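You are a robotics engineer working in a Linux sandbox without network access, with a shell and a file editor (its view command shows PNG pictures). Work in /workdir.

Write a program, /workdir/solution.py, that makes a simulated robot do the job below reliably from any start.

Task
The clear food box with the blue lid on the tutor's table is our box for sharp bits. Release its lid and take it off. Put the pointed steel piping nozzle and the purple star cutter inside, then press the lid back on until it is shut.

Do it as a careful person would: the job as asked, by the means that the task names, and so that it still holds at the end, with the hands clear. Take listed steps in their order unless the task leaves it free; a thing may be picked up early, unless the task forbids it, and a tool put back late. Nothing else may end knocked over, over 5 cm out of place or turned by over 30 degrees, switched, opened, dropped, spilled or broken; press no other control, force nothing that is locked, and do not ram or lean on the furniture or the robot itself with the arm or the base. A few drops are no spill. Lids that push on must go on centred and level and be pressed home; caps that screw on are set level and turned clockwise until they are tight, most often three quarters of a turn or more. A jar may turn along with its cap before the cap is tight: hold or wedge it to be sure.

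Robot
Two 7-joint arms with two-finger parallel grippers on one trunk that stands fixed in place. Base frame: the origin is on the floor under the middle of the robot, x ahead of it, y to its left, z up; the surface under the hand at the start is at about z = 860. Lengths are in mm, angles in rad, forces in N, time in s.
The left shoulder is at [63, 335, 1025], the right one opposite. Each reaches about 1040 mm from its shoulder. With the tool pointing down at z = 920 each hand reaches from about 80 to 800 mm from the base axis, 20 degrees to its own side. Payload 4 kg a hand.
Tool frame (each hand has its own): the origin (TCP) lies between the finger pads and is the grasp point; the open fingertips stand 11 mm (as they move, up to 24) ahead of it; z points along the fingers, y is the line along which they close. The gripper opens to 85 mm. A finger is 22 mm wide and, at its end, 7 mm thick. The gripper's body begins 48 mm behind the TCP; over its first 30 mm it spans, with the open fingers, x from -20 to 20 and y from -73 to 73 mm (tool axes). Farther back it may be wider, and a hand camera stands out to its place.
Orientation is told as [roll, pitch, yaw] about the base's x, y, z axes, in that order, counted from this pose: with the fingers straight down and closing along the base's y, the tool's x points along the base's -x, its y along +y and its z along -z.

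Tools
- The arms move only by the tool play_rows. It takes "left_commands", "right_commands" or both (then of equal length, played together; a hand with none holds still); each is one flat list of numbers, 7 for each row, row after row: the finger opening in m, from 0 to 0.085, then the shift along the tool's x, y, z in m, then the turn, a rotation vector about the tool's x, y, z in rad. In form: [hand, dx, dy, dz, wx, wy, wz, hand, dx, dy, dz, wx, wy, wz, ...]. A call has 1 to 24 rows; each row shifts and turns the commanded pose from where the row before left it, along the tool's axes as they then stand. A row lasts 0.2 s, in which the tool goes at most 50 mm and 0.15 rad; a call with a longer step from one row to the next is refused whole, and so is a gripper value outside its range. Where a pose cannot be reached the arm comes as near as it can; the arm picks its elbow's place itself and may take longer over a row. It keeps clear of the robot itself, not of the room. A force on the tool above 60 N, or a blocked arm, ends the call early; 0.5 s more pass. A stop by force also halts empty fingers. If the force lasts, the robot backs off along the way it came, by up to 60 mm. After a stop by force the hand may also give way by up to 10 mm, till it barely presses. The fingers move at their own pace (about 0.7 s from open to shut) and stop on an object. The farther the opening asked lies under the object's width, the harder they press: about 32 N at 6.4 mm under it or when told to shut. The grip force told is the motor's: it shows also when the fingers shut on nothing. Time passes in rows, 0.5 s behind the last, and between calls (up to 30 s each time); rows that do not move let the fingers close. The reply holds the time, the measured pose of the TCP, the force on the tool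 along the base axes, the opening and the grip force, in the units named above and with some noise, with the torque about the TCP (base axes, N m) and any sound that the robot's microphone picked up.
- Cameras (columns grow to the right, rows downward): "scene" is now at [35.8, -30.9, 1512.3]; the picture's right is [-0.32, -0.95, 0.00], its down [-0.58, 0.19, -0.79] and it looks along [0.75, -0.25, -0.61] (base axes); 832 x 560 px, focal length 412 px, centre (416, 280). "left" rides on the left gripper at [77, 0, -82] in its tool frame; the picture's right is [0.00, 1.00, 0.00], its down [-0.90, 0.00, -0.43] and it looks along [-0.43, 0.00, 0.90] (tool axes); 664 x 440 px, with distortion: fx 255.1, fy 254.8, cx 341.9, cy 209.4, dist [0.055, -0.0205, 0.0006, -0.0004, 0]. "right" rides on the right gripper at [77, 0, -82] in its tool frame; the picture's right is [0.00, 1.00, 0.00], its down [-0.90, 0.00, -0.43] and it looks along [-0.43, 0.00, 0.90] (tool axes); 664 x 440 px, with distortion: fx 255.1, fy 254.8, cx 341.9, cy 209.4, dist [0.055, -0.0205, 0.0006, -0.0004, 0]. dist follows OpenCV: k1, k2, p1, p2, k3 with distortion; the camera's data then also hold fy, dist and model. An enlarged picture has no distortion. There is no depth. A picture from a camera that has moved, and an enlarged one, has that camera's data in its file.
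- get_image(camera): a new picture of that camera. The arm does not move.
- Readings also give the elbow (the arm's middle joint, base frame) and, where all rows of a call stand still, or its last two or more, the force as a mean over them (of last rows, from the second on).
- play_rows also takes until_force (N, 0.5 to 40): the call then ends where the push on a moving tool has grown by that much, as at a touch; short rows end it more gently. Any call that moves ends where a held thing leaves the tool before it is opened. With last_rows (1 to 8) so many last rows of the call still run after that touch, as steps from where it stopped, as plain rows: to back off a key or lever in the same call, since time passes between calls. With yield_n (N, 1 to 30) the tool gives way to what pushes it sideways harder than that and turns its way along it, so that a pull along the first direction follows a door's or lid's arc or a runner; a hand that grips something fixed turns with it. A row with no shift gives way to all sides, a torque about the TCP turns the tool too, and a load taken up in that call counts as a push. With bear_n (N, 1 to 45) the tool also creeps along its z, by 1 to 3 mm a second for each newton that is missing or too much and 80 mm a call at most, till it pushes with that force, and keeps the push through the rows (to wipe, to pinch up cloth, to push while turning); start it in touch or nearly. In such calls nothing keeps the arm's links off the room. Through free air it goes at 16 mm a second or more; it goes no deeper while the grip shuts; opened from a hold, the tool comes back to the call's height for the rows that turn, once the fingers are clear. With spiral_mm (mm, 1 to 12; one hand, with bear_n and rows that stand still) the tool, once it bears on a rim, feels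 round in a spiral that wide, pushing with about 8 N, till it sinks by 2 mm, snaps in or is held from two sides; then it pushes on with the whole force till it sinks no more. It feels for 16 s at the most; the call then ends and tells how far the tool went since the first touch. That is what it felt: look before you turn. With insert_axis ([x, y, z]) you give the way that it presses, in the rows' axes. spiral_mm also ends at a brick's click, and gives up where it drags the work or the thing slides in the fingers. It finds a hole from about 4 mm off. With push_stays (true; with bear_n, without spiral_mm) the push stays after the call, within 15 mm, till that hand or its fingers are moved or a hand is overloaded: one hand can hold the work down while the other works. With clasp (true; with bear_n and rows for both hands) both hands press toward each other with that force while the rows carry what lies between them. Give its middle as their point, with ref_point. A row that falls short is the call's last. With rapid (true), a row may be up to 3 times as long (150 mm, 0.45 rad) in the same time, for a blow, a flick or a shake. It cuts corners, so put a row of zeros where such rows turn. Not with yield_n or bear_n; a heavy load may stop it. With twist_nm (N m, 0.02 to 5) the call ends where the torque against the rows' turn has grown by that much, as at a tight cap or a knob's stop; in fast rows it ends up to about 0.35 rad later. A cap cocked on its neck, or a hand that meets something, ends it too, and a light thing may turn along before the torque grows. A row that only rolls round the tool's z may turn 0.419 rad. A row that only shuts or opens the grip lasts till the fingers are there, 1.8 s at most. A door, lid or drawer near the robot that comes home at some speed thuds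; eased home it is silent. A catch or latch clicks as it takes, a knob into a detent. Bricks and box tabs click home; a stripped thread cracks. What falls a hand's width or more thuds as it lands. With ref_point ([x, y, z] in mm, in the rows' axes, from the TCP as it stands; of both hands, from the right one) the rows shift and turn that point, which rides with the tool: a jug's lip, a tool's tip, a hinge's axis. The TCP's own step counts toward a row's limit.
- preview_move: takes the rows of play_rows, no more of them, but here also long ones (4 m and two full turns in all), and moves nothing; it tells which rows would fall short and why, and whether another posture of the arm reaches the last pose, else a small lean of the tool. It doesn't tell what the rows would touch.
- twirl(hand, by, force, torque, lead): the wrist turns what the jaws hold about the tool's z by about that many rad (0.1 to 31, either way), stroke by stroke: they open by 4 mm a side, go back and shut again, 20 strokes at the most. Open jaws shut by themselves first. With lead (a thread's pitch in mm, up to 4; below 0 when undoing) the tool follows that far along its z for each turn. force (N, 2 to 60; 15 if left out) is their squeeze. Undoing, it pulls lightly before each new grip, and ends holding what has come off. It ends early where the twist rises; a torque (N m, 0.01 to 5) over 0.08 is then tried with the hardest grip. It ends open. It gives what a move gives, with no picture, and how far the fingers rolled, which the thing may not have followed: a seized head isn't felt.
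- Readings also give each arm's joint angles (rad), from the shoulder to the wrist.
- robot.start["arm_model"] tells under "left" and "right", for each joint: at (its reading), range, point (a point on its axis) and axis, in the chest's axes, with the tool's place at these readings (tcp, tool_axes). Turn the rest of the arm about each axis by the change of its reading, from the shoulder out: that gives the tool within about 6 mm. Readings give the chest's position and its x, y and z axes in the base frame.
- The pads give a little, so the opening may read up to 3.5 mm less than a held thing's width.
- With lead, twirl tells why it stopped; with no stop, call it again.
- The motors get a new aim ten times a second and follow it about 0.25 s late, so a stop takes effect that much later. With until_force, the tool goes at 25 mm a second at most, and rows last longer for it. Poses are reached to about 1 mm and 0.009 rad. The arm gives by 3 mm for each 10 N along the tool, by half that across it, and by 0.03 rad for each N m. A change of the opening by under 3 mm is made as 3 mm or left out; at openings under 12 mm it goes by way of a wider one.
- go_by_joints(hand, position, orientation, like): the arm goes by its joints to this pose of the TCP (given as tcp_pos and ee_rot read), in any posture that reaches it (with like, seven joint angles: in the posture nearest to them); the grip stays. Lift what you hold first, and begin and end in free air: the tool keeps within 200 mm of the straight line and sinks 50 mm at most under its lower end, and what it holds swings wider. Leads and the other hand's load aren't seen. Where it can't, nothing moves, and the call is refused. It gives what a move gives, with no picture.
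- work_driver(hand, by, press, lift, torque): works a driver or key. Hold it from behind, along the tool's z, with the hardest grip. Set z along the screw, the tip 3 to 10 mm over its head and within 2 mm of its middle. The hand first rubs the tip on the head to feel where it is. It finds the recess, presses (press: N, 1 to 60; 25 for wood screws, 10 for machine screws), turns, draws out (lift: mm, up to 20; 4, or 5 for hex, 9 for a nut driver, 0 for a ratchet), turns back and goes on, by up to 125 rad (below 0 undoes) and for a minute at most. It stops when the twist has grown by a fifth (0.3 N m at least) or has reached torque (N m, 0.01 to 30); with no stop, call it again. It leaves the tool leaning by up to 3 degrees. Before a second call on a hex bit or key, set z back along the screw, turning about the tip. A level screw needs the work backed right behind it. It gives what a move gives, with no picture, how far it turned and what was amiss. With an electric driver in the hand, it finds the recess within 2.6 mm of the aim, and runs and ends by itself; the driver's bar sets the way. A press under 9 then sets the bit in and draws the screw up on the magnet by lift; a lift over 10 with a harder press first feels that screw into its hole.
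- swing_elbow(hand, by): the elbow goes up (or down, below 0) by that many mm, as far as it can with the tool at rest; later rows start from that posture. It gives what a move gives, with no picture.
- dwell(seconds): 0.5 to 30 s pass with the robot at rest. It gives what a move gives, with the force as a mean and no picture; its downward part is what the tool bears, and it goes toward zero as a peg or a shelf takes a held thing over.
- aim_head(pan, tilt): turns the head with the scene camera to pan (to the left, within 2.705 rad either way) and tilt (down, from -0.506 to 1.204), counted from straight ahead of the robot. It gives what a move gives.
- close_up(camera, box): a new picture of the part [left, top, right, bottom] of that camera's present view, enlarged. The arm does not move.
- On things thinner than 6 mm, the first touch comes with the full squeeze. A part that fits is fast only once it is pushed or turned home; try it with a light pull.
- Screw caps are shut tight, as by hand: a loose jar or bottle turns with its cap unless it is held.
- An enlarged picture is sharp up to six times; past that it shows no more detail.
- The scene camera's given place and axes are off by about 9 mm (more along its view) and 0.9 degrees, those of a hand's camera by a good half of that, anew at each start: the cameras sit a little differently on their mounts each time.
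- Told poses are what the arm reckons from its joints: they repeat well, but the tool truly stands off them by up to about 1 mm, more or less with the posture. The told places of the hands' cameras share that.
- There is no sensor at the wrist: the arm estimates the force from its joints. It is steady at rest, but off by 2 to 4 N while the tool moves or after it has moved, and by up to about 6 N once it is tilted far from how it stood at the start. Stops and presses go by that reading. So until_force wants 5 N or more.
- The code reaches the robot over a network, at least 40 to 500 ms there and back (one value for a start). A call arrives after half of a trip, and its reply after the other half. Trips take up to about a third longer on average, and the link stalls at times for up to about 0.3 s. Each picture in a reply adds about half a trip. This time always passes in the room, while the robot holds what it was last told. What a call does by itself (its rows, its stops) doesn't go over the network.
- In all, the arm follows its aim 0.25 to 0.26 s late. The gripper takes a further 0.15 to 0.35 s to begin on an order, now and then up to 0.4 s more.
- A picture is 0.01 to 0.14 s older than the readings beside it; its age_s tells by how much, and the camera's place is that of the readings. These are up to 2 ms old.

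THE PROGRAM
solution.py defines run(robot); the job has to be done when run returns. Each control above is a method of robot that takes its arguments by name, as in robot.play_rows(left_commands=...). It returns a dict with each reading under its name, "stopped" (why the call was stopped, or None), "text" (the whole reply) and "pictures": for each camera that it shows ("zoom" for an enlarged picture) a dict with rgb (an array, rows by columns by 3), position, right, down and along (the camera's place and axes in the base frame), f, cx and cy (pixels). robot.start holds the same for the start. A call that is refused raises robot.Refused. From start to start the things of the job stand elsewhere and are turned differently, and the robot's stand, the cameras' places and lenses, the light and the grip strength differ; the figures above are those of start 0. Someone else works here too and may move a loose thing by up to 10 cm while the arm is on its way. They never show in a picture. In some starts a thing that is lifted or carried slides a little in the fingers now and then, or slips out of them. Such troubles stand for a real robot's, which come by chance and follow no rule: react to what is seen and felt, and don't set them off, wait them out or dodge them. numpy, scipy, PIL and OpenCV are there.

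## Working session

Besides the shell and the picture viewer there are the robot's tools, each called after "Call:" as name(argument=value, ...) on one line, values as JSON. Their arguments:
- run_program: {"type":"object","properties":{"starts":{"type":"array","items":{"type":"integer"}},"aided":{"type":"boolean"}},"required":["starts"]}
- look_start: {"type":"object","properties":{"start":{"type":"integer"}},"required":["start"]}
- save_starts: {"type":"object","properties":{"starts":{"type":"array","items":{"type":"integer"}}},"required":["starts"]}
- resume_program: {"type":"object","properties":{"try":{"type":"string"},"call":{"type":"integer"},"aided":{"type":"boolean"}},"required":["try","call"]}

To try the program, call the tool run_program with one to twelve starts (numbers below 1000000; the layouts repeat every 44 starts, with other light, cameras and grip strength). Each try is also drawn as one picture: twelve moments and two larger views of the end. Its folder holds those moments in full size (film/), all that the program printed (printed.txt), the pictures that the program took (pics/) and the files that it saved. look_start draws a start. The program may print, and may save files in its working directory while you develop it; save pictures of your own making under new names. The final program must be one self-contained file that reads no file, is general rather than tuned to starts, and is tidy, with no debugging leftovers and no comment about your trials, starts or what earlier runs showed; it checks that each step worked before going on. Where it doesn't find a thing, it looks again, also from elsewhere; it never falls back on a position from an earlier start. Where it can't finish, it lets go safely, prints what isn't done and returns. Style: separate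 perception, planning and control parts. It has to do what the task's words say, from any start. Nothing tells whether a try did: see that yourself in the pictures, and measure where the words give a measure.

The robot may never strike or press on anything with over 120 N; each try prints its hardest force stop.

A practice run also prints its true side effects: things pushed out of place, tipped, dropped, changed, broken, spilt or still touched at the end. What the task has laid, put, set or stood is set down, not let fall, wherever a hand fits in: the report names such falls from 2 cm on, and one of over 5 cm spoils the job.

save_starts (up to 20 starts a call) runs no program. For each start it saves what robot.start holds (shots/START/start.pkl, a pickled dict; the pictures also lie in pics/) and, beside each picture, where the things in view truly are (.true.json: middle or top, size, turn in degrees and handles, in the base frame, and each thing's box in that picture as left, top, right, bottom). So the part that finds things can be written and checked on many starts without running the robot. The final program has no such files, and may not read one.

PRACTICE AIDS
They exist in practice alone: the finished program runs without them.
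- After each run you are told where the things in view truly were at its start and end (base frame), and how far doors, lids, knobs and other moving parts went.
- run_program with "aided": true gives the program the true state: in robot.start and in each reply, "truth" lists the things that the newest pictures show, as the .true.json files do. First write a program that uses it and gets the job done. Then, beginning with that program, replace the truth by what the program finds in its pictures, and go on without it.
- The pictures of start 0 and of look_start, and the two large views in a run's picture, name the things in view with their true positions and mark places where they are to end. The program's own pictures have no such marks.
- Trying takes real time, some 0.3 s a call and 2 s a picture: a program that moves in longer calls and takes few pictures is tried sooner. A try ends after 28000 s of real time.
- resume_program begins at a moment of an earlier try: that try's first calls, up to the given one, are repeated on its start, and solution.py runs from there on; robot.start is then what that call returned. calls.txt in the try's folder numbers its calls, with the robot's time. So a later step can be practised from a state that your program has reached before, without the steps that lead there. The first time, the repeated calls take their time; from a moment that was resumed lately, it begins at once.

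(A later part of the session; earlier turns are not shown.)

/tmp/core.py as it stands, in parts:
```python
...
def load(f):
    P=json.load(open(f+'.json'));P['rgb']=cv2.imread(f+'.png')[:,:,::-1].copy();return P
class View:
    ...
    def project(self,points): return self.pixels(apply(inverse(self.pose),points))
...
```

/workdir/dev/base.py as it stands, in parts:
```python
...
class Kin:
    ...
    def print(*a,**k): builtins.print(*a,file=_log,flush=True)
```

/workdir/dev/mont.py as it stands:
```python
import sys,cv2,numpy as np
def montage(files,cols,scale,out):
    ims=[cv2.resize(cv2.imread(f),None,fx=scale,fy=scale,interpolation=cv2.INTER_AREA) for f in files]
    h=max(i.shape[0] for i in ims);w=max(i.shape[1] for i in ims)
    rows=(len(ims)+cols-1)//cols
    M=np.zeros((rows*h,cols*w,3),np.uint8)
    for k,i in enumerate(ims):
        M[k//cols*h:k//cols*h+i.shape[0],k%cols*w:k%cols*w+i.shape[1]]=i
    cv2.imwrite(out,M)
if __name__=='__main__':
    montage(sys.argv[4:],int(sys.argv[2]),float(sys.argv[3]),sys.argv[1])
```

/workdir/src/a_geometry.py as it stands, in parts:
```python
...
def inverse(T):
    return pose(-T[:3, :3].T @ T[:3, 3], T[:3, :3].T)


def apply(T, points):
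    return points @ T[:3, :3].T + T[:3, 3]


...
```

Call:
run_program(starts=[44,45,46,47,48,49,53,56,60,63,80,87])

```text
start 44: the program ran to its end; ended at 18 s after 4 calls; force stops 0; side effects: none; picture: runs/018_start44/film.png
truly, at the start (base frame, mm): food box middle [680.0, -15.0, 890.0], turned 90.0 degrees; used piping nozzle middle [594.0, 120.0, 881.0], turned 166.0 degrees; star cookie cutter middle [698.0, -157.0, 870.0], turned -133.0 degrees; right tutor socket switch middle [322.0, 27.0, 931.0], turned to -7.0 degrees (shut -7.0, open 7.0); plain cookie middle [460.0, -165.0, 864.0], turned 90.0 degrees; left tutor socket switch middle [322.0, -17.0, 931.0], turned to -7.0 degrees (shut -7.0, open 7.0); two-tier marbled cake middle [575.0, 385.0, 991.0], turned 90.0 degrees; lid middle [680.0, -15.0, 919.0], turned 90.0 degrees
truly, at the end (base frame, mm): food box middle [680.0, -15.0, 890.0], turned 90.0 degrees; used piping nozzle middle [594.0, 120.0, 881.0], turned 166.0 degrees; star cookie cutter middle [698.0, -157.0, 870.0], turned -133.0 degrees; left tutor socket switch middle [322.0, -17.0, 931.0], turned to -7.0 degrees (shut -7.0, open 7.0); right tutor socket switch middle [322.0, 27.0, 931.0], turned to -7.0 degrees (shut -7.0, open 7.0); plain cookie middle [460.0, -165.0, 864.0], turned 90.0 degrees; two-tier marbled cake middle [575.0, 385.0, 991.0], turned 90.0 degrees; lid middle [680.0, -15.0, 919.0], turned 90.0 degrees
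truly, parts that move: right tutor socket switch turns from -7 (shut) to 7 (open) degrees: -7 at the start, -7 to -7 on the way, -7 at the end; left tutor socket switch turns from -7 (shut) to 7 (open) degrees: -7 at the start, -7 to -7 on the way, -7 at the end

start 45: the program ran to its end; ended at 17 s after 4 calls; force stops 0; side effects: none; picture: runs/018_start45/film.png
truly, at the start (base frame, mm): food box middle [680.0, 37.0, 890.0], turned 90.0 degrees; used piping nozzle middle [814.0, 152.0, 881.0], turned -56.0 degrees; star cookie cutter middle [599.0, -276.0, 870.0], turned 150.0 degrees; right tutor socket switch middle [322.0, 77.0, 931.0], turned to -7.0 degrees (shut -7.0, open 7.0); left tutor socket switch middle [322.0, 33.0, 931.0], turned to -7.0 degrees (shut -7.0, open 7.0); two-tier marbled cake middle [575.0, 435.0, 991.0], turned 90.0 degrees; plain cookie middle [460.0, -113.0, 864.0], turned 90.0 degrees; lid middle [680.0, 37.0, 919.0], turned 90.0 degrees
truly, at the end (base frame, mm): food box middle [680.0, 37.0, 890.0], turned 90.0 degrees; used piping nozzle middle [814.0, 152.0, 881.0], turned -56.0 degrees; star cookie cutter middle [599.0, -276.0, 870.0], turned 150.0 degrees; left tutor socket switch middle [322.0, 33.0, 931.0], turned to -7.0 degrees (shut -7.0, open 7.0); right tutor socket switch middle [322.0, 77.0, 931.0], turned to -7.0 degrees (shut -7.0, open 7.0); two-tier marbled cake middle [575.0, 435.0, 991.0], turned 90.0 degrees; plain cookie middle [460.0, -113.0, 864.0], turned 90.0 degrees
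truly, parts that move: right tutor socket switch turns from -7 (shut) to 7 (open) degrees: -7 at the start, -7 to -7 on the way, -7 at the end; left tutor socket switch turns from -7 (shut) to 7 (open) degrees: -7 at the start, -7 to -7 on the way, -7 at the end

start 46: the program ran to its end; ended at 18 s after 4 calls; force stops 0; side effects: none; picture: runs/018_start46/film.png
truly, at the start (base frame, mm): food box middle [680.0, 108.0, 890.0], turned 90.0 degrees; used piping nozzle middle [580.0, 285.0, 881.0], turned 30.0 degrees; star cookie cutter middle [633.0, -285.0, 870.0], turned -44.0 degrees; right tutor socket switch middle [322.0, 127.0, 931.0], turned to -7.0 degrees (shut -7.0, open 7.0); left tutor socket switch middle [322.0, 83.0, 931.0], turned to -7.0 degrees (shut -7.0, open 7.0); plain cookie middle [460.0, -42.0, 864.0], turned 90.0 degrees; two-tier marbled cake middle [575.0, 485.0, 991.0], turned 90.0 degrees; lid middle [680.0, 108.0, 919.0], turned 90.0 degrees
truly, at the end (base frame, mm): food box middle [680.0, 108.0, 890.0], turned 90.0 degrees; used piping nozzle middle [580.0, 285.0, 881.0], turned 30.0 degrees; star cookie cutter middle [633.0, -285.0, 870.0], turned -44.0 degrees; left tutor socket switch middle [322.0, 83.0, 931.0], turned to -7.0 degrees (shut -7.0, open 7.0); two-tier marbled cake middle [575.0, 485.0, 991.0], turned 90.0 degrees; right tutor socket switch middle [322.0, 127.0, 931.0], turned to -7.0 degrees (shut -7.0, open 7.0); plain cookie middle [460.0, -42.0, 864.0], turned 90.0 degrees
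truly, parts that move: right tutor socket switch turns from -7 (shut) to 7 (open) degrees: -7 at the start, -7 to -7 on the way, -7 at the end; left tutor socket switch turns from -7 (shut) to 7 (open) degrees: -7 at the start, -7 to -7 on the way, -7 at the end

start 47: the program ran to its end; ended at 19 s after 4 calls; force stops 0; side effects: none; picture: runs/018_start47/film.png
truly, at the start (base frame, mm): food box middle [630.0, -152.0, 890.0], turned 90.0 degrees; used piping nozzle middle [665.0, 157.0, 881.0], turned 55.0 degrees; star cookie cutter middle [427.0, -219.0, 870.0], turned -2.0 degrees; left tutor socket switch middle [272.0, 83.0, 931.0], turned to -7.0 degrees (shut -7.0, open 7.0); right tutor socket switch middle [272.0, 127.0, 931.0], turned to -7.0 degrees (shut -7.0, open 7.0); lid middle [630.0, -152.0, 919.0], turned 90.0 degrees; plain cookie middle [410.0, -302.0, 864.0], turned 90.0 degrees; two-tier marbled cake middle [525.0, 485.0, 991.0], turned 90.0 degrees
truly, at the end (base frame, mm): food box middle [630.0, -152.0, 890.0], turned 90.0 degrees; used piping nozzle middle [665.0, 157.0, 881.0], turned 55.0 degrees; star cookie cutter middle [427.0, -219.0, 870.0], turned -2.0 degrees; two-tier marbled cake middle [525.0, 485.0, 991.0], turned 90.0 degrees; left tutor socket switch middle [272.0, 83.0, 931.0], turned to -7.0 degrees (shut -7.0, open 7.0); right tutor socket switch middle [272.0, 127.0, 931.0], turned to -7.0 degrees (shut -7.0, open 7.0); lid middle [630.0, -152.0, 919.0], turned 90.0 degrees; plain cookie middle [410.0, -302.0, 864.0], turned 90.0 degrees
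truly, parts that move: left tutor socket switch turns from -7 (shut) to 7 (open) degrees: -7 at the start, -7 to -7 on the way, -7 at the end; right tutor socket switch turns from -7 (shut) to 7 (open) degrees: -7 at the start, -7 to -7 on the way, -7 at the end

start 48: the program ran to its end; ended at 18 s after 4 calls; force stops 0; side effects: none; picture: runs/018_start48/film.png
truly, at the start (base frame, mm): food box middle [630.0, -243.0, 890.0], turned 90.0 degrees; used piping nozzle middle [757.0, -215.0, 881.0], turned 13.0 degrees; star cookie cutter middle [537.0, -394.0, 870.0], turned 17.0 degrees; plain cookie middle [410.0, -393.0, 864.0], turned 90.0 degrees; left tutor socket switch middle [272.0, -17.0, 931.0], turned to -7.0 degrees (shut -7.0, open 7.0); right tutor socket switch middle [272.0, 27.0, 931.0], turned to -7.0 degrees (shut -7.0, open 7.0); lid middle [630.0, -243.0, 919.0], turned 90.0 degrees
truly, at the end (base frame, mm): food box middle [630.0, -243.0, 890.0], turned 90.0 degrees; used piping nozzle middle [757.0, -215.0, 881.0], turned 13.0 degrees; star cookie cutter middle [537.0, -394.0, 870.0], turned 17.0 degrees; left tutor socket switch middle [272.0, -17.0, 931.0], turned to -7.0 degrees (shut -7.0, open 7.0); right tutor socket switch middle [272.0, 27.0, 931.0], turned to -7.0 degrees (shut -7.0, open 7.0); two-tier marbled cake middle [525.0, 385.0, 991.0], turned 90.0 degrees; lid middle [630.0, -243.0, 919.0], turned 90.0 degrees
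truly, parts that move: left tutor socket switch turns from -7 (shut) to 7 (open) degrees: -7 at the start, -7 to -7 on the way, -7 at the end; right tutor socket switch turns from -7 (shut) to 7 (open) degrees: -7 at the start, -7 to -7 on the way, -7 at the end

start 49: the program ran to its end; ended at 19 s after 4 calls; force stops 0; side effects: none; picture: runs/018_start49/film.png
truly, at the start (base frame, mm): food box middle [711.0, -20.0, 890.0], turned 90.0 degrees; used piping nozzle middle [611.0, 54.0, 881.0], turned -143.0 degrees; star cookie cutter middle [654.0, -159.0, 870.0], turned 129.0 degrees; right tutor socket switch middle [322.0, 77.0, 931.0], turned to -7.0 degrees (shut -7.0, open 7.0); left tutor socket switch middle [322.0, 33.0, 931.0], turned to -7.0 degrees (shut -7.0, open 7.0); plain cookie middle [491.0, -170.0, 864.0], turned 90.0 degrees; two-tier marbled cake middle [575.0, 435.0, 991.0], turned 90.0 degrees; lid middle [711.0, -20.0, 919.0], turned 90.0 degrees
truly, at the end (base frame, mm): food box middle [711.0, -20.0, 890.0], turned 90.0 degrees; used piping nozzle middle [611.0, 54.0, 881.0], turned -143.0 degrees; star cookie cutter middle [654.0, -159.0, 870.0], turned 129.0 degrees; left tutor socket switch middle [322.0, 33.0, 931.0], turned to -7.0 degrees (shut -7.0, open 7.0); right tutor socket switch middle [322.0, 77.0, 931.0], turned to -7.0 degrees (shut -7.0, open 7.0); two-tier marbled cake middle [575.0, 435.0, 991.0], turned 90.0 degrees; plain cookie middle [491.0, -170.0, 864.0], turned 90.0 degrees
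truly, parts that move: right tutor socket switch turns from -7 (shut) to 7 (open) degrees: -7 at the start, -7 to -7 on the way, -7 at the end; left tutor socket switch turns from -7 (shut) to 7 (open) degrees: -7 at the start, -7 to -7 on the way, -7 at the end

start 53: the program ran to its end; ended at 18 s after 4 calls; force stops 0; side effects: none; picture: runs/018_start53/film.png
truly, at the start (base frame, mm): food box middle [665.0, -20.0, 890.0], turned 90.0 degrees; used piping nozzle middle [444.0, 133.0, 881.0], turned -32.0 degrees; star cookie cutter middle [520.0, -19.0, 870.0], turned 34.0 degrees; right tutor socket switch middle [272.0, 77.0, 931.0], turned to -7.0 degrees (shut -7.0, open 7.0); left tutor socket switch middle [272.0, 33.0, 931.0], turned to -7.0 degrees (shut -7.0, open 7.0); plain cookie middle [445.0, -170.0, 864.0], turned 90.0 degrees; two-tier marbled cake middle [525.0, 435.0, 991.0], turned 90.0 degrees; lid middle [665.0, -20.0, 919.0], turned 90.0 degrees
truly, at the end (base frame, mm): food box middle [665.0, -20.0, 890.0], turned 90.0 degrees; used piping nozzle middle [444.0, 133.0, 881.0], turned -32.0 degrees; star cookie cutter middle [520.0, -19.0, 870.0], turned 34.0 degrees; left tutor socket switch middle [272.0, 33.0, 931.0], turned to -7.0 degrees (shut -7.0, open 7.0); two-tier marbled cake middle [525.0, 435.0, 991.0], turned 90.0 degrees; right tutor socket switch middle [272.0, 77.0, 931.0], turned to -7.0 degrees (shut -7.0, open 7.0); plain cookie middle [445.0, -170.0, 864.0], turned 90.0 degrees; lid middle [665.0, -20.0, 919.0], turned 90.0 degrees
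truly, parts that move: right tutor socket switch turns from -7 (shut) to 7 (open) degrees: -7 at the start, -7 to -7 on the way, -7 at the end; left tutor socket switch turns from -7 (shut) to 7 (open) degrees: -7 at the start, -7 to -7 on the way, -7 at the end

start 56: the program ran to its end; ended at 18 s after 4 calls; force stops 0; side effects: none; picture: runs/018_start56/film.png
truly, at the start (base frame, mm): food box middle [630.0, -172.0, 890.0], turned 90.0 degrees; used piping nozzle middle [722.0, -109.0, 881.0], turned -58.0 degrees; star cookie cutter middle [519.0, -235.0, 870.0], turned -143.0 degrees; right tutor socket switch middle [272.0, 77.0, 931.0], turned to -7.0 degrees (shut -7.0, open 7.0); left tutor socket switch middle [272.0, 33.0, 931.0], turned to -7.0 degrees (shut -7.0, open 7.0); plain cookie middle [410.0, -322.0, 864.0], turned 90.0 degrees; lid middle [630.0, -172.0, 919.0], turned 90.0 degrees; two-tier marbled cake middle [525.0, 435.0, 991.0], turned 90.0 degrees
truly, at the end (base frame, mm): food box middle [630.0, -172.0, 890.0], turned 90.0 degrees; used piping nozzle middle [722.0, -109.0, 881.0], turned -58.0 degrees; star cookie cutter middle [519.0, -235.0, 870.0], turned -143.0 degrees; left tutor socket switch middle [272.0, 33.0, 931.0], turned to -7.0 degrees (shut -7.0, open 7.0); two-tier marbled cake middle [525.0, 435.0, 991.0], turned 90.0 degrees; right tutor socket switch middle [272.0, 77.0, 931.0], turned to -7.0 degrees (shut -7.0, open 7.0); lid middle [630.0, -172.0, 919.0], turned 90.0 degrees; plain cookie middle [410.0, -322.0, 864.0], turned 90.0 degrees
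truly, parts that move: right tutor socket switch turns from -7 (shut) to 7 (open) degrees: -7 at the start, -7 to -7 on the way, -7 at the end; left tutor socket switch turns from -7 (shut) to 7 (open) degrees: -7 at the start, -7 to -7 on the way, -7 at the end

start 60: the program ran to its end; ended at 19 s after 4 calls; force stops 0; side effects: none; picture: runs/018_start60/film.png
truly, at the start (base frame, mm): food box middle [785.0, -20.0, 890.0], turned 90.0 degrees; used piping nozzle middle [559.0, 144.0, 881.0], turned 26.0 degrees; star cookie cutter middle [689.0, -104.0, 870.0], turned -150.0 degrees; right tutor socket switch middle [272.0, 77.0, 931.0], turned to -7.0 degrees (shut -7.0, open 7.0); left tutor socket switch middle [272.0, 33.0, 931.0], turned to -7.0 degrees (shut -7.0, open 7.0); two-tier marbled cake middle [525.0, 435.0, 991.0], turned 90.0 degrees; plain cookie middle [565.0, -170.0, 864.0], turned 90.0 degrees
truly, at the end (base frame, mm): food box middle [785.0, -20.0, 890.0], turned 90.0 degrees; used piping nozzle middle [559.0, 144.0, 881.0], turned 26.0 degrees; star cookie cutter middle [689.0, -104.0, 870.0], turned -150.0 degrees; left tutor socket switch middle [272.0, 33.0, 931.0], turned to -7.0 degrees (shut -7.0, open 7.0); two-tier marbled cake middle [525.0, 435.0, 991.0], turned 90.0 degrees; right tutor socket switch middle [272.0, 77.0, 931.0], turned to -7.0 degrees (shut -7.0, open 7.0); plain cookie middle [565.0, -170.0, 864.0], turned 90.0 degrees
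truly, parts that move: right tutor socket switch turns from -7 (shut) to 7 (open) degrees: -7 at the start, -7 to -7 on the way, -7 at the end; left tutor socket switch turns from -7 (shut) to 7 (open) degrees: -7 at the start, -7 to -7 on the way, -7 at the end

start 63: the program ran to its end; ended at 18 s after 4 calls; force stops 0; side effects: none; picture: runs/018_start63/film.png
truly, at the start (base frame, mm): food box middle [680.0, -155.0, 890.0], turned 90.0 degrees; used piping nozzle middle [607.0, -187.0, 881.0], turned 174.0 degrees; star cookie cutter middle [541.0, -115.0, 870.0], turned -29.0 degrees; left tutor socket switch middle [322.0, 83.0, 931.0], turned to -7.0 degrees (shut -7.0, open 7.0); right tutor socket switch middle [322.0, 127.0, 931.0], turned to -7.0 degrees (shut -7.0, open 7.0); plain cookie middle [460.0, -305.0, 864.0], turned 90.0 degrees; lid middle [680.0, -155.0, 919.0], turned 90.0 degrees
truly, at the end (base frame, mm): food box middle [680.0, -155.0, 890.0], turned 90.0 degrees; used piping nozzle middle [607.0, -187.0, 881.0], turned 174.0 degrees; star cookie cutter middle [541.0, -115.0, 870.0], turned -29.0 degrees; left tutor socket switch middle [322.0, 83.0, 931.0], turned to -7.0 degrees (shut -7.0, open 7.0); two-tier marbled cake middle [575.0, 485.0, 991.0], turned 90.0 degrees; right tutor socket switch middle [322.0, 127.0, 931.0], turned to -7.0 degrees (shut -7.0, open 7.0); plain cookie middle [460.0, -305.0, 864.0], turned 90.0 degrees; lid middle [680.0, -155.0, 919.0], turned 90.0 degrees
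truly, parts that move: left tutor socket switch turns from -7 (shut) to 7 (open) degrees: -7 at the start, -7 to -7 on the way, -7 at the end; right tutor socket switch turns from -7 (shut) to 7 (open) degrees: -7 at the start, -7 to -7 on the way, -7 at the end

start 80: the program ran to its end; ended at 17 s after 4 calls; force stops 0; side effects: none; picture: runs/018_start80/film.png
truly, at the start (base frame, mm): food box middle [762.0, 30.0, 890.0], turned 90.0 degrees; used piping nozzle middle [493.0, 332.0, 881.0], turned -79.0 degrees; star cookie cutter middle [594.0, -349.0, 870.0], turned -73.0 degrees; right tutor socket switch middle [272.0, 127.0, 931.0], turned to -7.0 degrees (shut -7.0, open 7.0); left tutor socket switch middle [272.0, 83.0, 931.0], turned to -7.0 degrees (shut -7.0, open 7.0); two-tier marbled cake middle [525.0, 485.0, 991.0], turned 90.0 degrees; plain cookie middle [542.0, -120.0, 864.0], turned 90.0 degrees; lid middle [762.0, 30.0, 919.0], turned 90.0 degrees
truly, at the end (base frame, mm): food box middle [762.0, 30.0, 890.0], turned 90.0 degrees; used piping nozzle middle [493.0, 332.0, 881.0], turned -79.0 degrees; star cookie cutter middle [594.0, -349.0, 870.0], turned -73.0 degrees; two-tier marbled cake middle [525.0, 485.0, 991.0], turned 90.0 degrees; left tutor socket switch middle [272.0, 83.0, 931.0], turned to -7.0 degrees (shut -7.0, open 7.0); right tutor socket switch middle [272.0, 127.0, 931.0], turned to -7.0 degrees (shut -7.0, open 7.0); plain cookie middle [542.0, -120.0, 864.0], turned 90.0 degrees
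truly, parts that move: right tutor socket switch turns from -7 (shut) to 7 (open) degrees: -7 at the start, -7 to -7 on the way, -7 at the end; left tutor socket switch turns from -7 (shut) to 7 (open) degrees: -7 at the start, -7 to -7 on the way, -7 at the end

start 87: the program ran to its end; ended at 18 s after 4 calls; force stops 0; side effects: none; picture: runs/018_start87/film.png
truly, at the start (base frame, mm): food box middle [818.0, -70.0, 890.0], turned 90.0 degrees; used piping nozzle middle [790.0, 92.0, 881.0], turned 83.0 degrees; star cookie cutter middle [821.0, -268.0, 870.0], turned -132.0 degrees; right tutor socket switch middle [322.0, 27.0, 931.0], turned to -7.0 degrees (shut -7.0, open 7.0); left tutor socket switch middle [322.0, -17.0, 931.0], turned to -7.0 degrees (shut -7.0, open 7.0); plain cookie middle [598.0, -220.0, 864.0], turned 90.0 degrees; two-tier marbled cake middle [575.0, 385.0, 991.0], turned 90.0 degrees
truly, at the end (base frame, mm): food box middle [818.0, -70.0, 890.0], turned 90.0 degrees; used piping nozzle middle [790.0, 92.0, 881.0], turned 83.0 degrees; star cookie cutter middle [821.0, -268.0, 870.0], turned -132.0 degrees; left tutor socket switch middle [322.0, -17.0, 931.0], turned to -7.0 degrees (shut -7.0, open 7.0); right tutor socket switch middle [322.0, 27.0, 931.0], turned to -7.0 degrees (shut -7.0, open 7.0); two-tier marbled cake middle [575.0, 385.0, 991.0], turned 90.0 degrees
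truly, parts that move: right tutor socket switch turns from -7 (shut) to 7 (open) degrees: -7 at the start, -7 to -7 on the way, -7 at the end; left tutor socket switch turns from -7 (shut) to 7 (open) degrees: -7 at the start, -7 to -7 on the way, -7 at the end
```

```bash
cd /workdir; ls runs/018_start44 runs/018_start44/pics; grep -h REFUSED runs/018*/log.txt; cat runs/018_start44/log.txt; python dev/mont.py /tmp/m1.png 3 0.75 runs/018_start*/pics/004_scene.png
```

```text
runs/018_start44:
calls.txt
film
film.png
log.txt
pics
printed.txt
solution.py

runs/018_start44/pics:
000_left.json
000_left.png
000_right.json
000_right.png
000_scene.json
000_scene.png
006_scene.json
006_scene.png
left t 8.2 p [357.7, 579.0, 1221.0] r [-0.005, 0.143, -2.443] F [0.9, -2.8, 0.5] M [0.19, 0.03, -0.04] gap 85.2 0.1  
   q [-0.656, 0.096, 0.047, 1.204, 0.0, 1.698, 0.005] [88.9, 359.1, 1443.9]
right t 16.5 p [356.5, -78.4, 1221.1] r [0.0, 0.142, -2.442] F [-2.1, -1.2, -2.9] M [0.23, -0.22, 0.14] gap 85.2 0.1  
   q [0.602, 0.105, -0.117, 1.196, 0.016, 1.7, -0.014] [99.0, -309.8, 1443.1][ WARN:0@0.009] global loadsave.cpp:275 findDecoder imread_('runs/018_start*/pics/004_scene.png'): can't open/read file: check file path/integrity
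Traceback (most recent call last):
  File "/workdir/dev/mont.py", line 11, in <module>
    montage(sys.argv[4:],int(sys.argv[2]),float(sys.argv[3]),sys.argv[1])
    ~~~~~~~^^^^^^^^^^^^^^^^^^^^^^^^^^^^^^^^^^^^^^^^^^^^^^^^^^^^^^^^^^^^^^
  File "/workdir/dev/mont.py", line 3, in montage
    ims=[cv2.resize(cv2.imread(f),None,fx=scale,fy=scale,interpolation=cv2.INTER_AREA) for f in files]
         ~~~~~~~~~~^^^^^^^^^^^^^^^^^^^^^^^^^^^^^^^^^^^^^^^^^^^^^^^^^^^^^^^^^^^^^^^^^^^
cv2.error: OpenCV(4.12.0) /io/opencv/modules/imgproc/src/resize.cpp:4208: error: (-215:Assertion failed) !ssize.empty() in function 'resize'
```

View /tmp/m1.png

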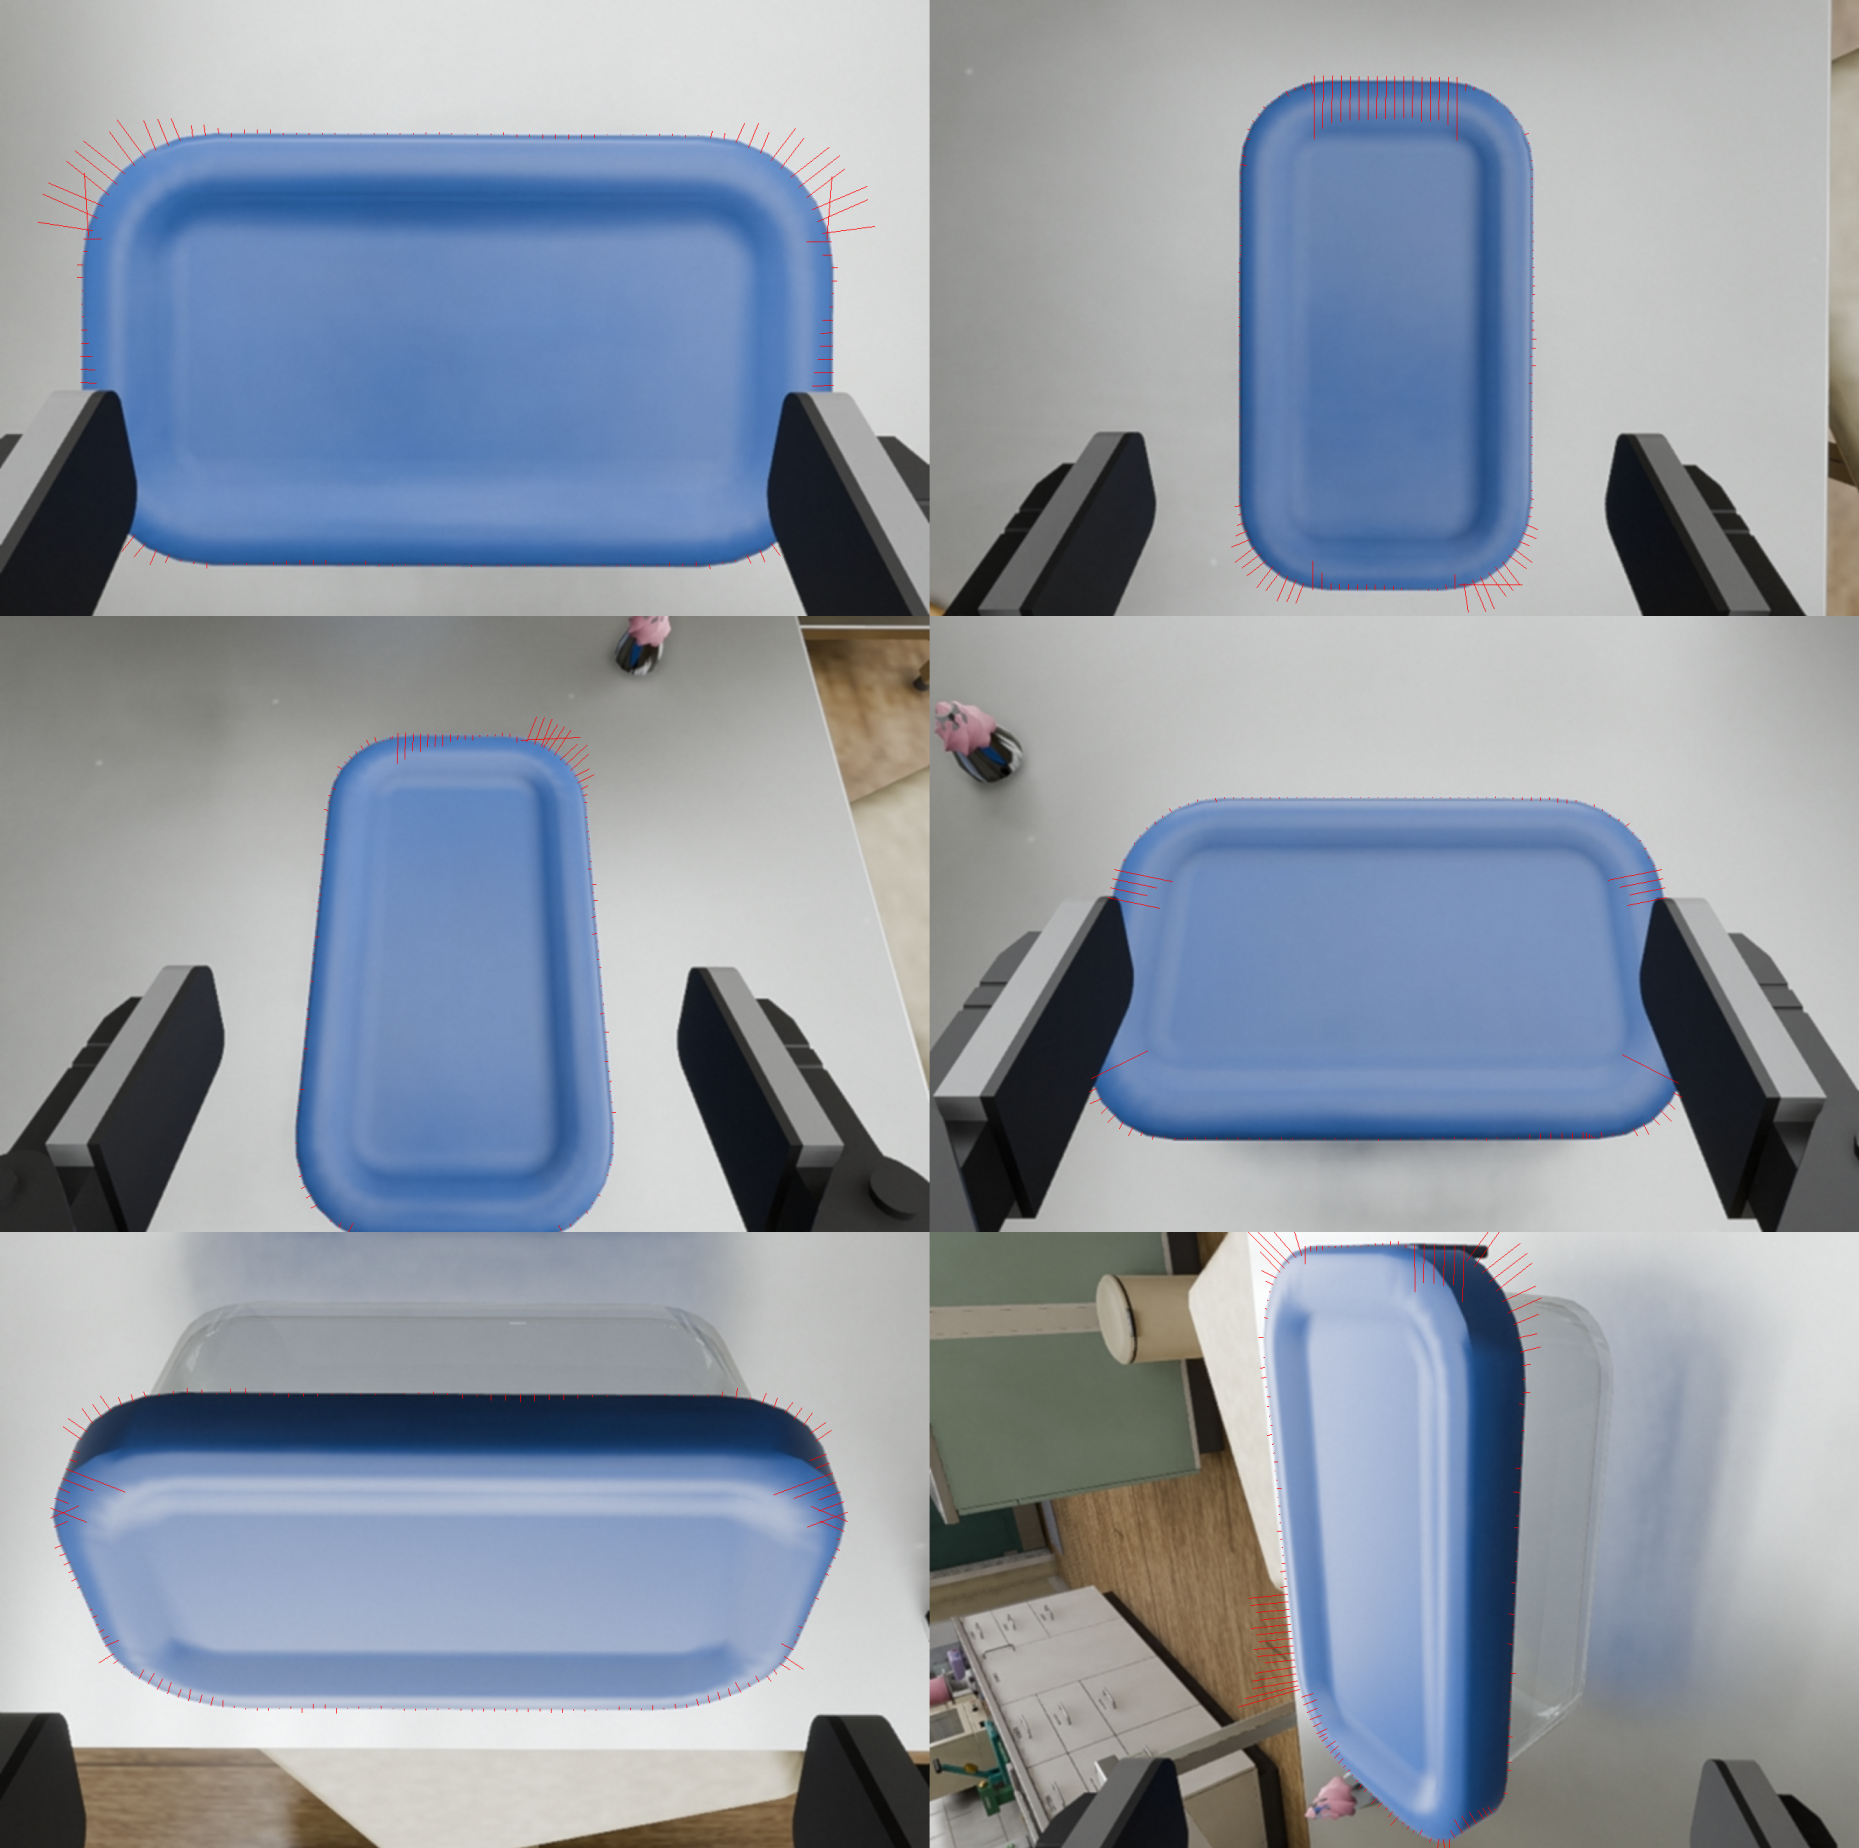

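```bash
cd /workdir; rm /tmp/m1.png; sed -i 's/^def montage(files,cols,scale,out):/def montage(files,cols,scale,out):\n    import os\n    if os.path.exists(out): os.remove(out)/' dev/mont.py; python dev/mont.py /tmp/m1.png 3 0.7 runs/018_start*/pics/006_scene.png
```

```text
(no output)
```

View /tmp/m1.png

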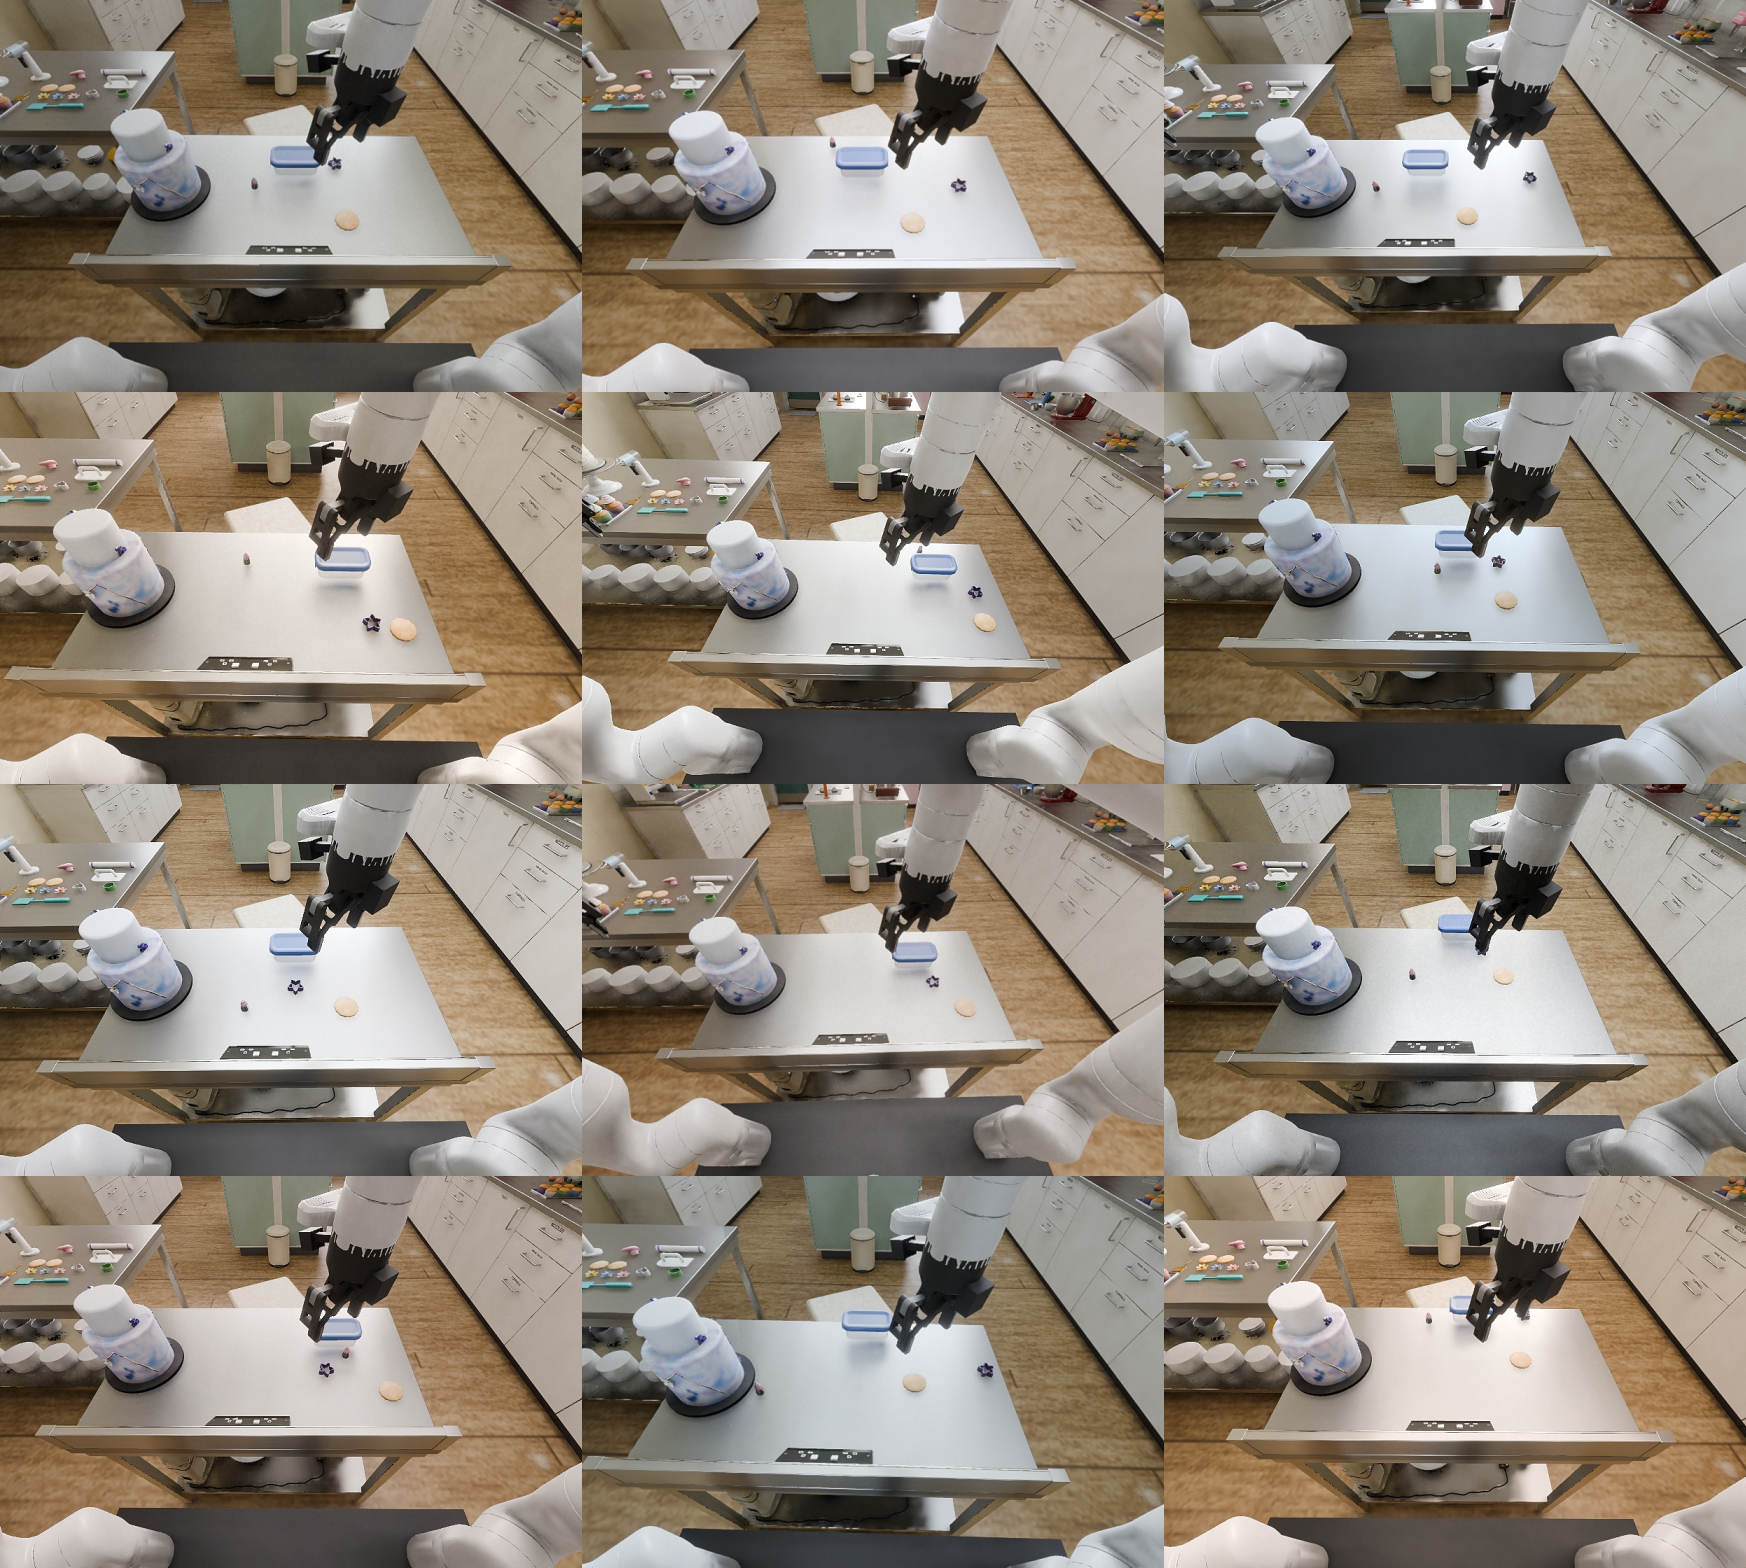

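```bash
cd /workdir; cat > dev/lay.py <<'E'
import json,numpy as np
NAMES={'food box':'box','used piping nozzle':'nozzle','star cookie cutter':'star','plain cookie':'cookie','two-tier marbled cake':'cake','left tutor socket switch':'sw','right tutor socket switch':'sw2'}
def layout(s):
    T={}
    for k in [s%44]+([s%44+44] if s%44<4 else []):
        for c in ['scene','left','right']:
            for t in json.load(open(f'/workdir/shots/{k}/pics/000_{c}.true.json'))['things']:
                if t['name'] in NAMES: T[NAMES[t['name']]]=(t['centre'][0],t['centre'][1],np.radians(t.get('yaw',0)))
    if 'sw' not in T: T['sw']=(T['sw2'][0],T['sw2'][1]-44,0)
    T.setdefault('cake',(T['sw'][0]+253,T['sw'][1]+402,0))
    T.setdefault('cookie',(T['box'][0]-220,T['box'][1]-150,0))
    return T
if __name__=='__main__':
    for s in range(44):
        T=layout(s);print(s,' '.join('%s %d,%d'%(k,*T[k][:2]) if k in T else k+' ?' for k in('box','nozzle','star','sw')))
E
python dev/lay.py | awk '{printf "%s | ", $0; if (NR%2==0) print ""}'
cat > /tmp/t.py <<'E'
exec(open('/tmp/core.py').read())
sys.path.insert(0,'/workdir/dev');from lay import *
import glob
def wb(v):
    g=np.stack(np.meshgrid(np.arange(380,800,8.),np.arange(-400,400,8.),[860.]),-1).reshape(-1,3)
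    px=v.project(g).astype(int);H,W=v.rgb.shape[:2];k=(px>=0).all(1)&(px[:,0]<W)&(px[:,1]<H)
    c=v.rgb[px[k,1],px[k,0]]+1;c=c[c[:,1]>=np.percentile(c[:,1],30)]
    return np.median(c/c[:,1:2],0)
fs=[(s,f'/workdir/shots/{s}/pics/000_{c}') for s in range(0,48,2) for c in ('scene','left','right')]+[(int(f.split('start')[1].split('/')[0]),f[:-4]) for f in glob.glob('/workdir/runs/018*/pics/006_scene.png')]
tiles={'star':[],'nozzle':[]};W=[]
for s,f in fs:
    v=View(load(f));T=layout(s);w=wb(v);W.append(w);im=v.rgb/w
    for n,z,r in(('star',870,45),('nozzle',885,35)):
        if n not in T: continue
        X=np.array([*T[n][:2],z]);u=v.project(X);h=r*v.f/apply(inverse(v.pose),X)[2]
        if h>0 and h<u[0]<im.shape[1]-h and h<u[1]<im.shape[0]-h:
            tiles[n].append(cv2.resize(im[int(u[1]-h):int(u[1]+h),int(u[0]-h):int(u[0]+h)],(72,72),interpolation=cv2.INTER_CUBIC))
print(np.min(W,0),np.max(W,0))
rows=[]
for n in tiles:
    t=tiles[n];t+=[np.zeros((72,72,3))]*(-len(t)%20)
    rows+=[np.hstack(t[i:i+20]) for i in range(0,len(t),20)]
cv2.imwrite('/tmp/m2.png',np.clip(np.vstack(rows),0,255)[...,::-1].astype('u1'))
E
rm -f /tmp/m2.png; python /tmp/t.py
```

```text
0 box 680,-15 nozzle 594,120 star 698,-157 sw 322,-17 | 1 box 680,37 nozzle 814,152 star 599,-276 sw 322,33 | 
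2 box 680,108 nozzle 580,285 star 633,-285 sw 322,83 | 3 box 630,-152 nozzle 665,157 star 427,-219 sw 272,83 | 
4 box 630,-243 nozzle 757,-215 star 537,-394 sw 272,-17 | 5 box 711,-20 nozzle 611,54 star 654,-159 sw 322,33 | 
6 box 630,28 nozzle 728,204 star 472,-373 sw 272,33 | 7 box 663,30 nozzle 387,168 star 554,-207 sw 272,83 | 
8 box 680,126 nozzle 549,104 star 606,-107 sw 322,83 | 9 box 665,-20 nozzle 444,133 star 520,-19 sw 272,33 | 
10 box 630,33 nozzle 569,175 star 591,-143 sw 272,33 | 11 box 680,91 nozzle 745,285 star 774,-227 sw 322,83 | 
12 box 630,-172 nozzle 722,-109 star 519,-235 sw 272,33 | 13 box 711,-20 nozzle 549,226 star 663,-217 sw 272,33 | 
14 box 680,99 nozzle 543,186 star 419,-213 sw 322,183 | 15 box 630,-115 nozzle 752,193 star 528,-417 sw 272,33 | 
16 box 785,-20 nozzle 559,144 star 689,-104 sw 272,33 | 17 box 783,30 nozzle 680,71 star 633,-337 sw 272,83 | 
18 box 691,-70 nozzle 643,198 star 746,-251 sw 272,-17 | 19 box 680,-155 nozzle 607,-187 star 541,-115 sw 322,83 | 
20 box 628,-20 nozzle 472,-6 star 706,-223 sw 322,33 | 21 box 630,-132 nozzle 446,-94 star 742,-339 sw 272,33 | 
22 box 578,30 nozzle 670,297 star 355,-286 sw 272,83 | 23 box 630,-192 nozzle 630,155 star 598,-426 sw 272,33 | 
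24 box 662,80 nozzle 486,224 star 734,-235 sw 272,133 | 25 box 630,-128 nozzle 575,98 star 519,-232 sw 272,33 | 
26 box 590,-20 nozzle 500,176 star 562,-327 sw 272,33 | 27 box 680,-162 nozzle 696,-20 star 572,-187 sw 322,33 | 
28 box 630,-178 nozzle 479,168 star 736,-300 sw 272,33 | 29 box 630,21 nozzle 786,307 star 525,-251 sw 272,133 | 
30 box 596,-20 nozzle 403,251 star 531,-420 sw 272,33 | 31 box 630,-139 nozzle 408,162 star 438,-371 sw 272,83 | 
32 box 680,27 nozzle 554,6 star 658,-310 sw 322,33 | 33 box 630,-222 nozzle 498,-17 star 733,-474 sw 272,-17 | 
34 box 645,30 nozzle 446,123 star 537,-281 sw 322,83 | 35 box 630,-267 nozzle 467,-25 star 668,-420 sw 272,-17 | 
36 box 762,30 nozzle 493,332 star 594,-349 sw 272,83 | 37 box 630,26 nozzle 778,82 star 786,-131 sw 272,33 | 
38 box 663,-20 nozzle 469,159 star 667,-347 sw 272,33 | 39 box 630,-165 nozzle 689,-51 star 464,-431 sw 272,-17 | 
40 box 630,-80 nozzle 474,152 star 688,-291 sw 272,33 | 41 box 680,88 nozzle 590,110 star 844,-110 sw 322,83 | 
42 box 717,-20 nozzle 454,154 star 601,-185 sw 272,33 | 43 box 818,-70 nozzle 790,92 star 821,-268 sw 322,-17 | 
[0.9299216 1.        0.9466019] [1.0785458 1.        1.0547649]
```

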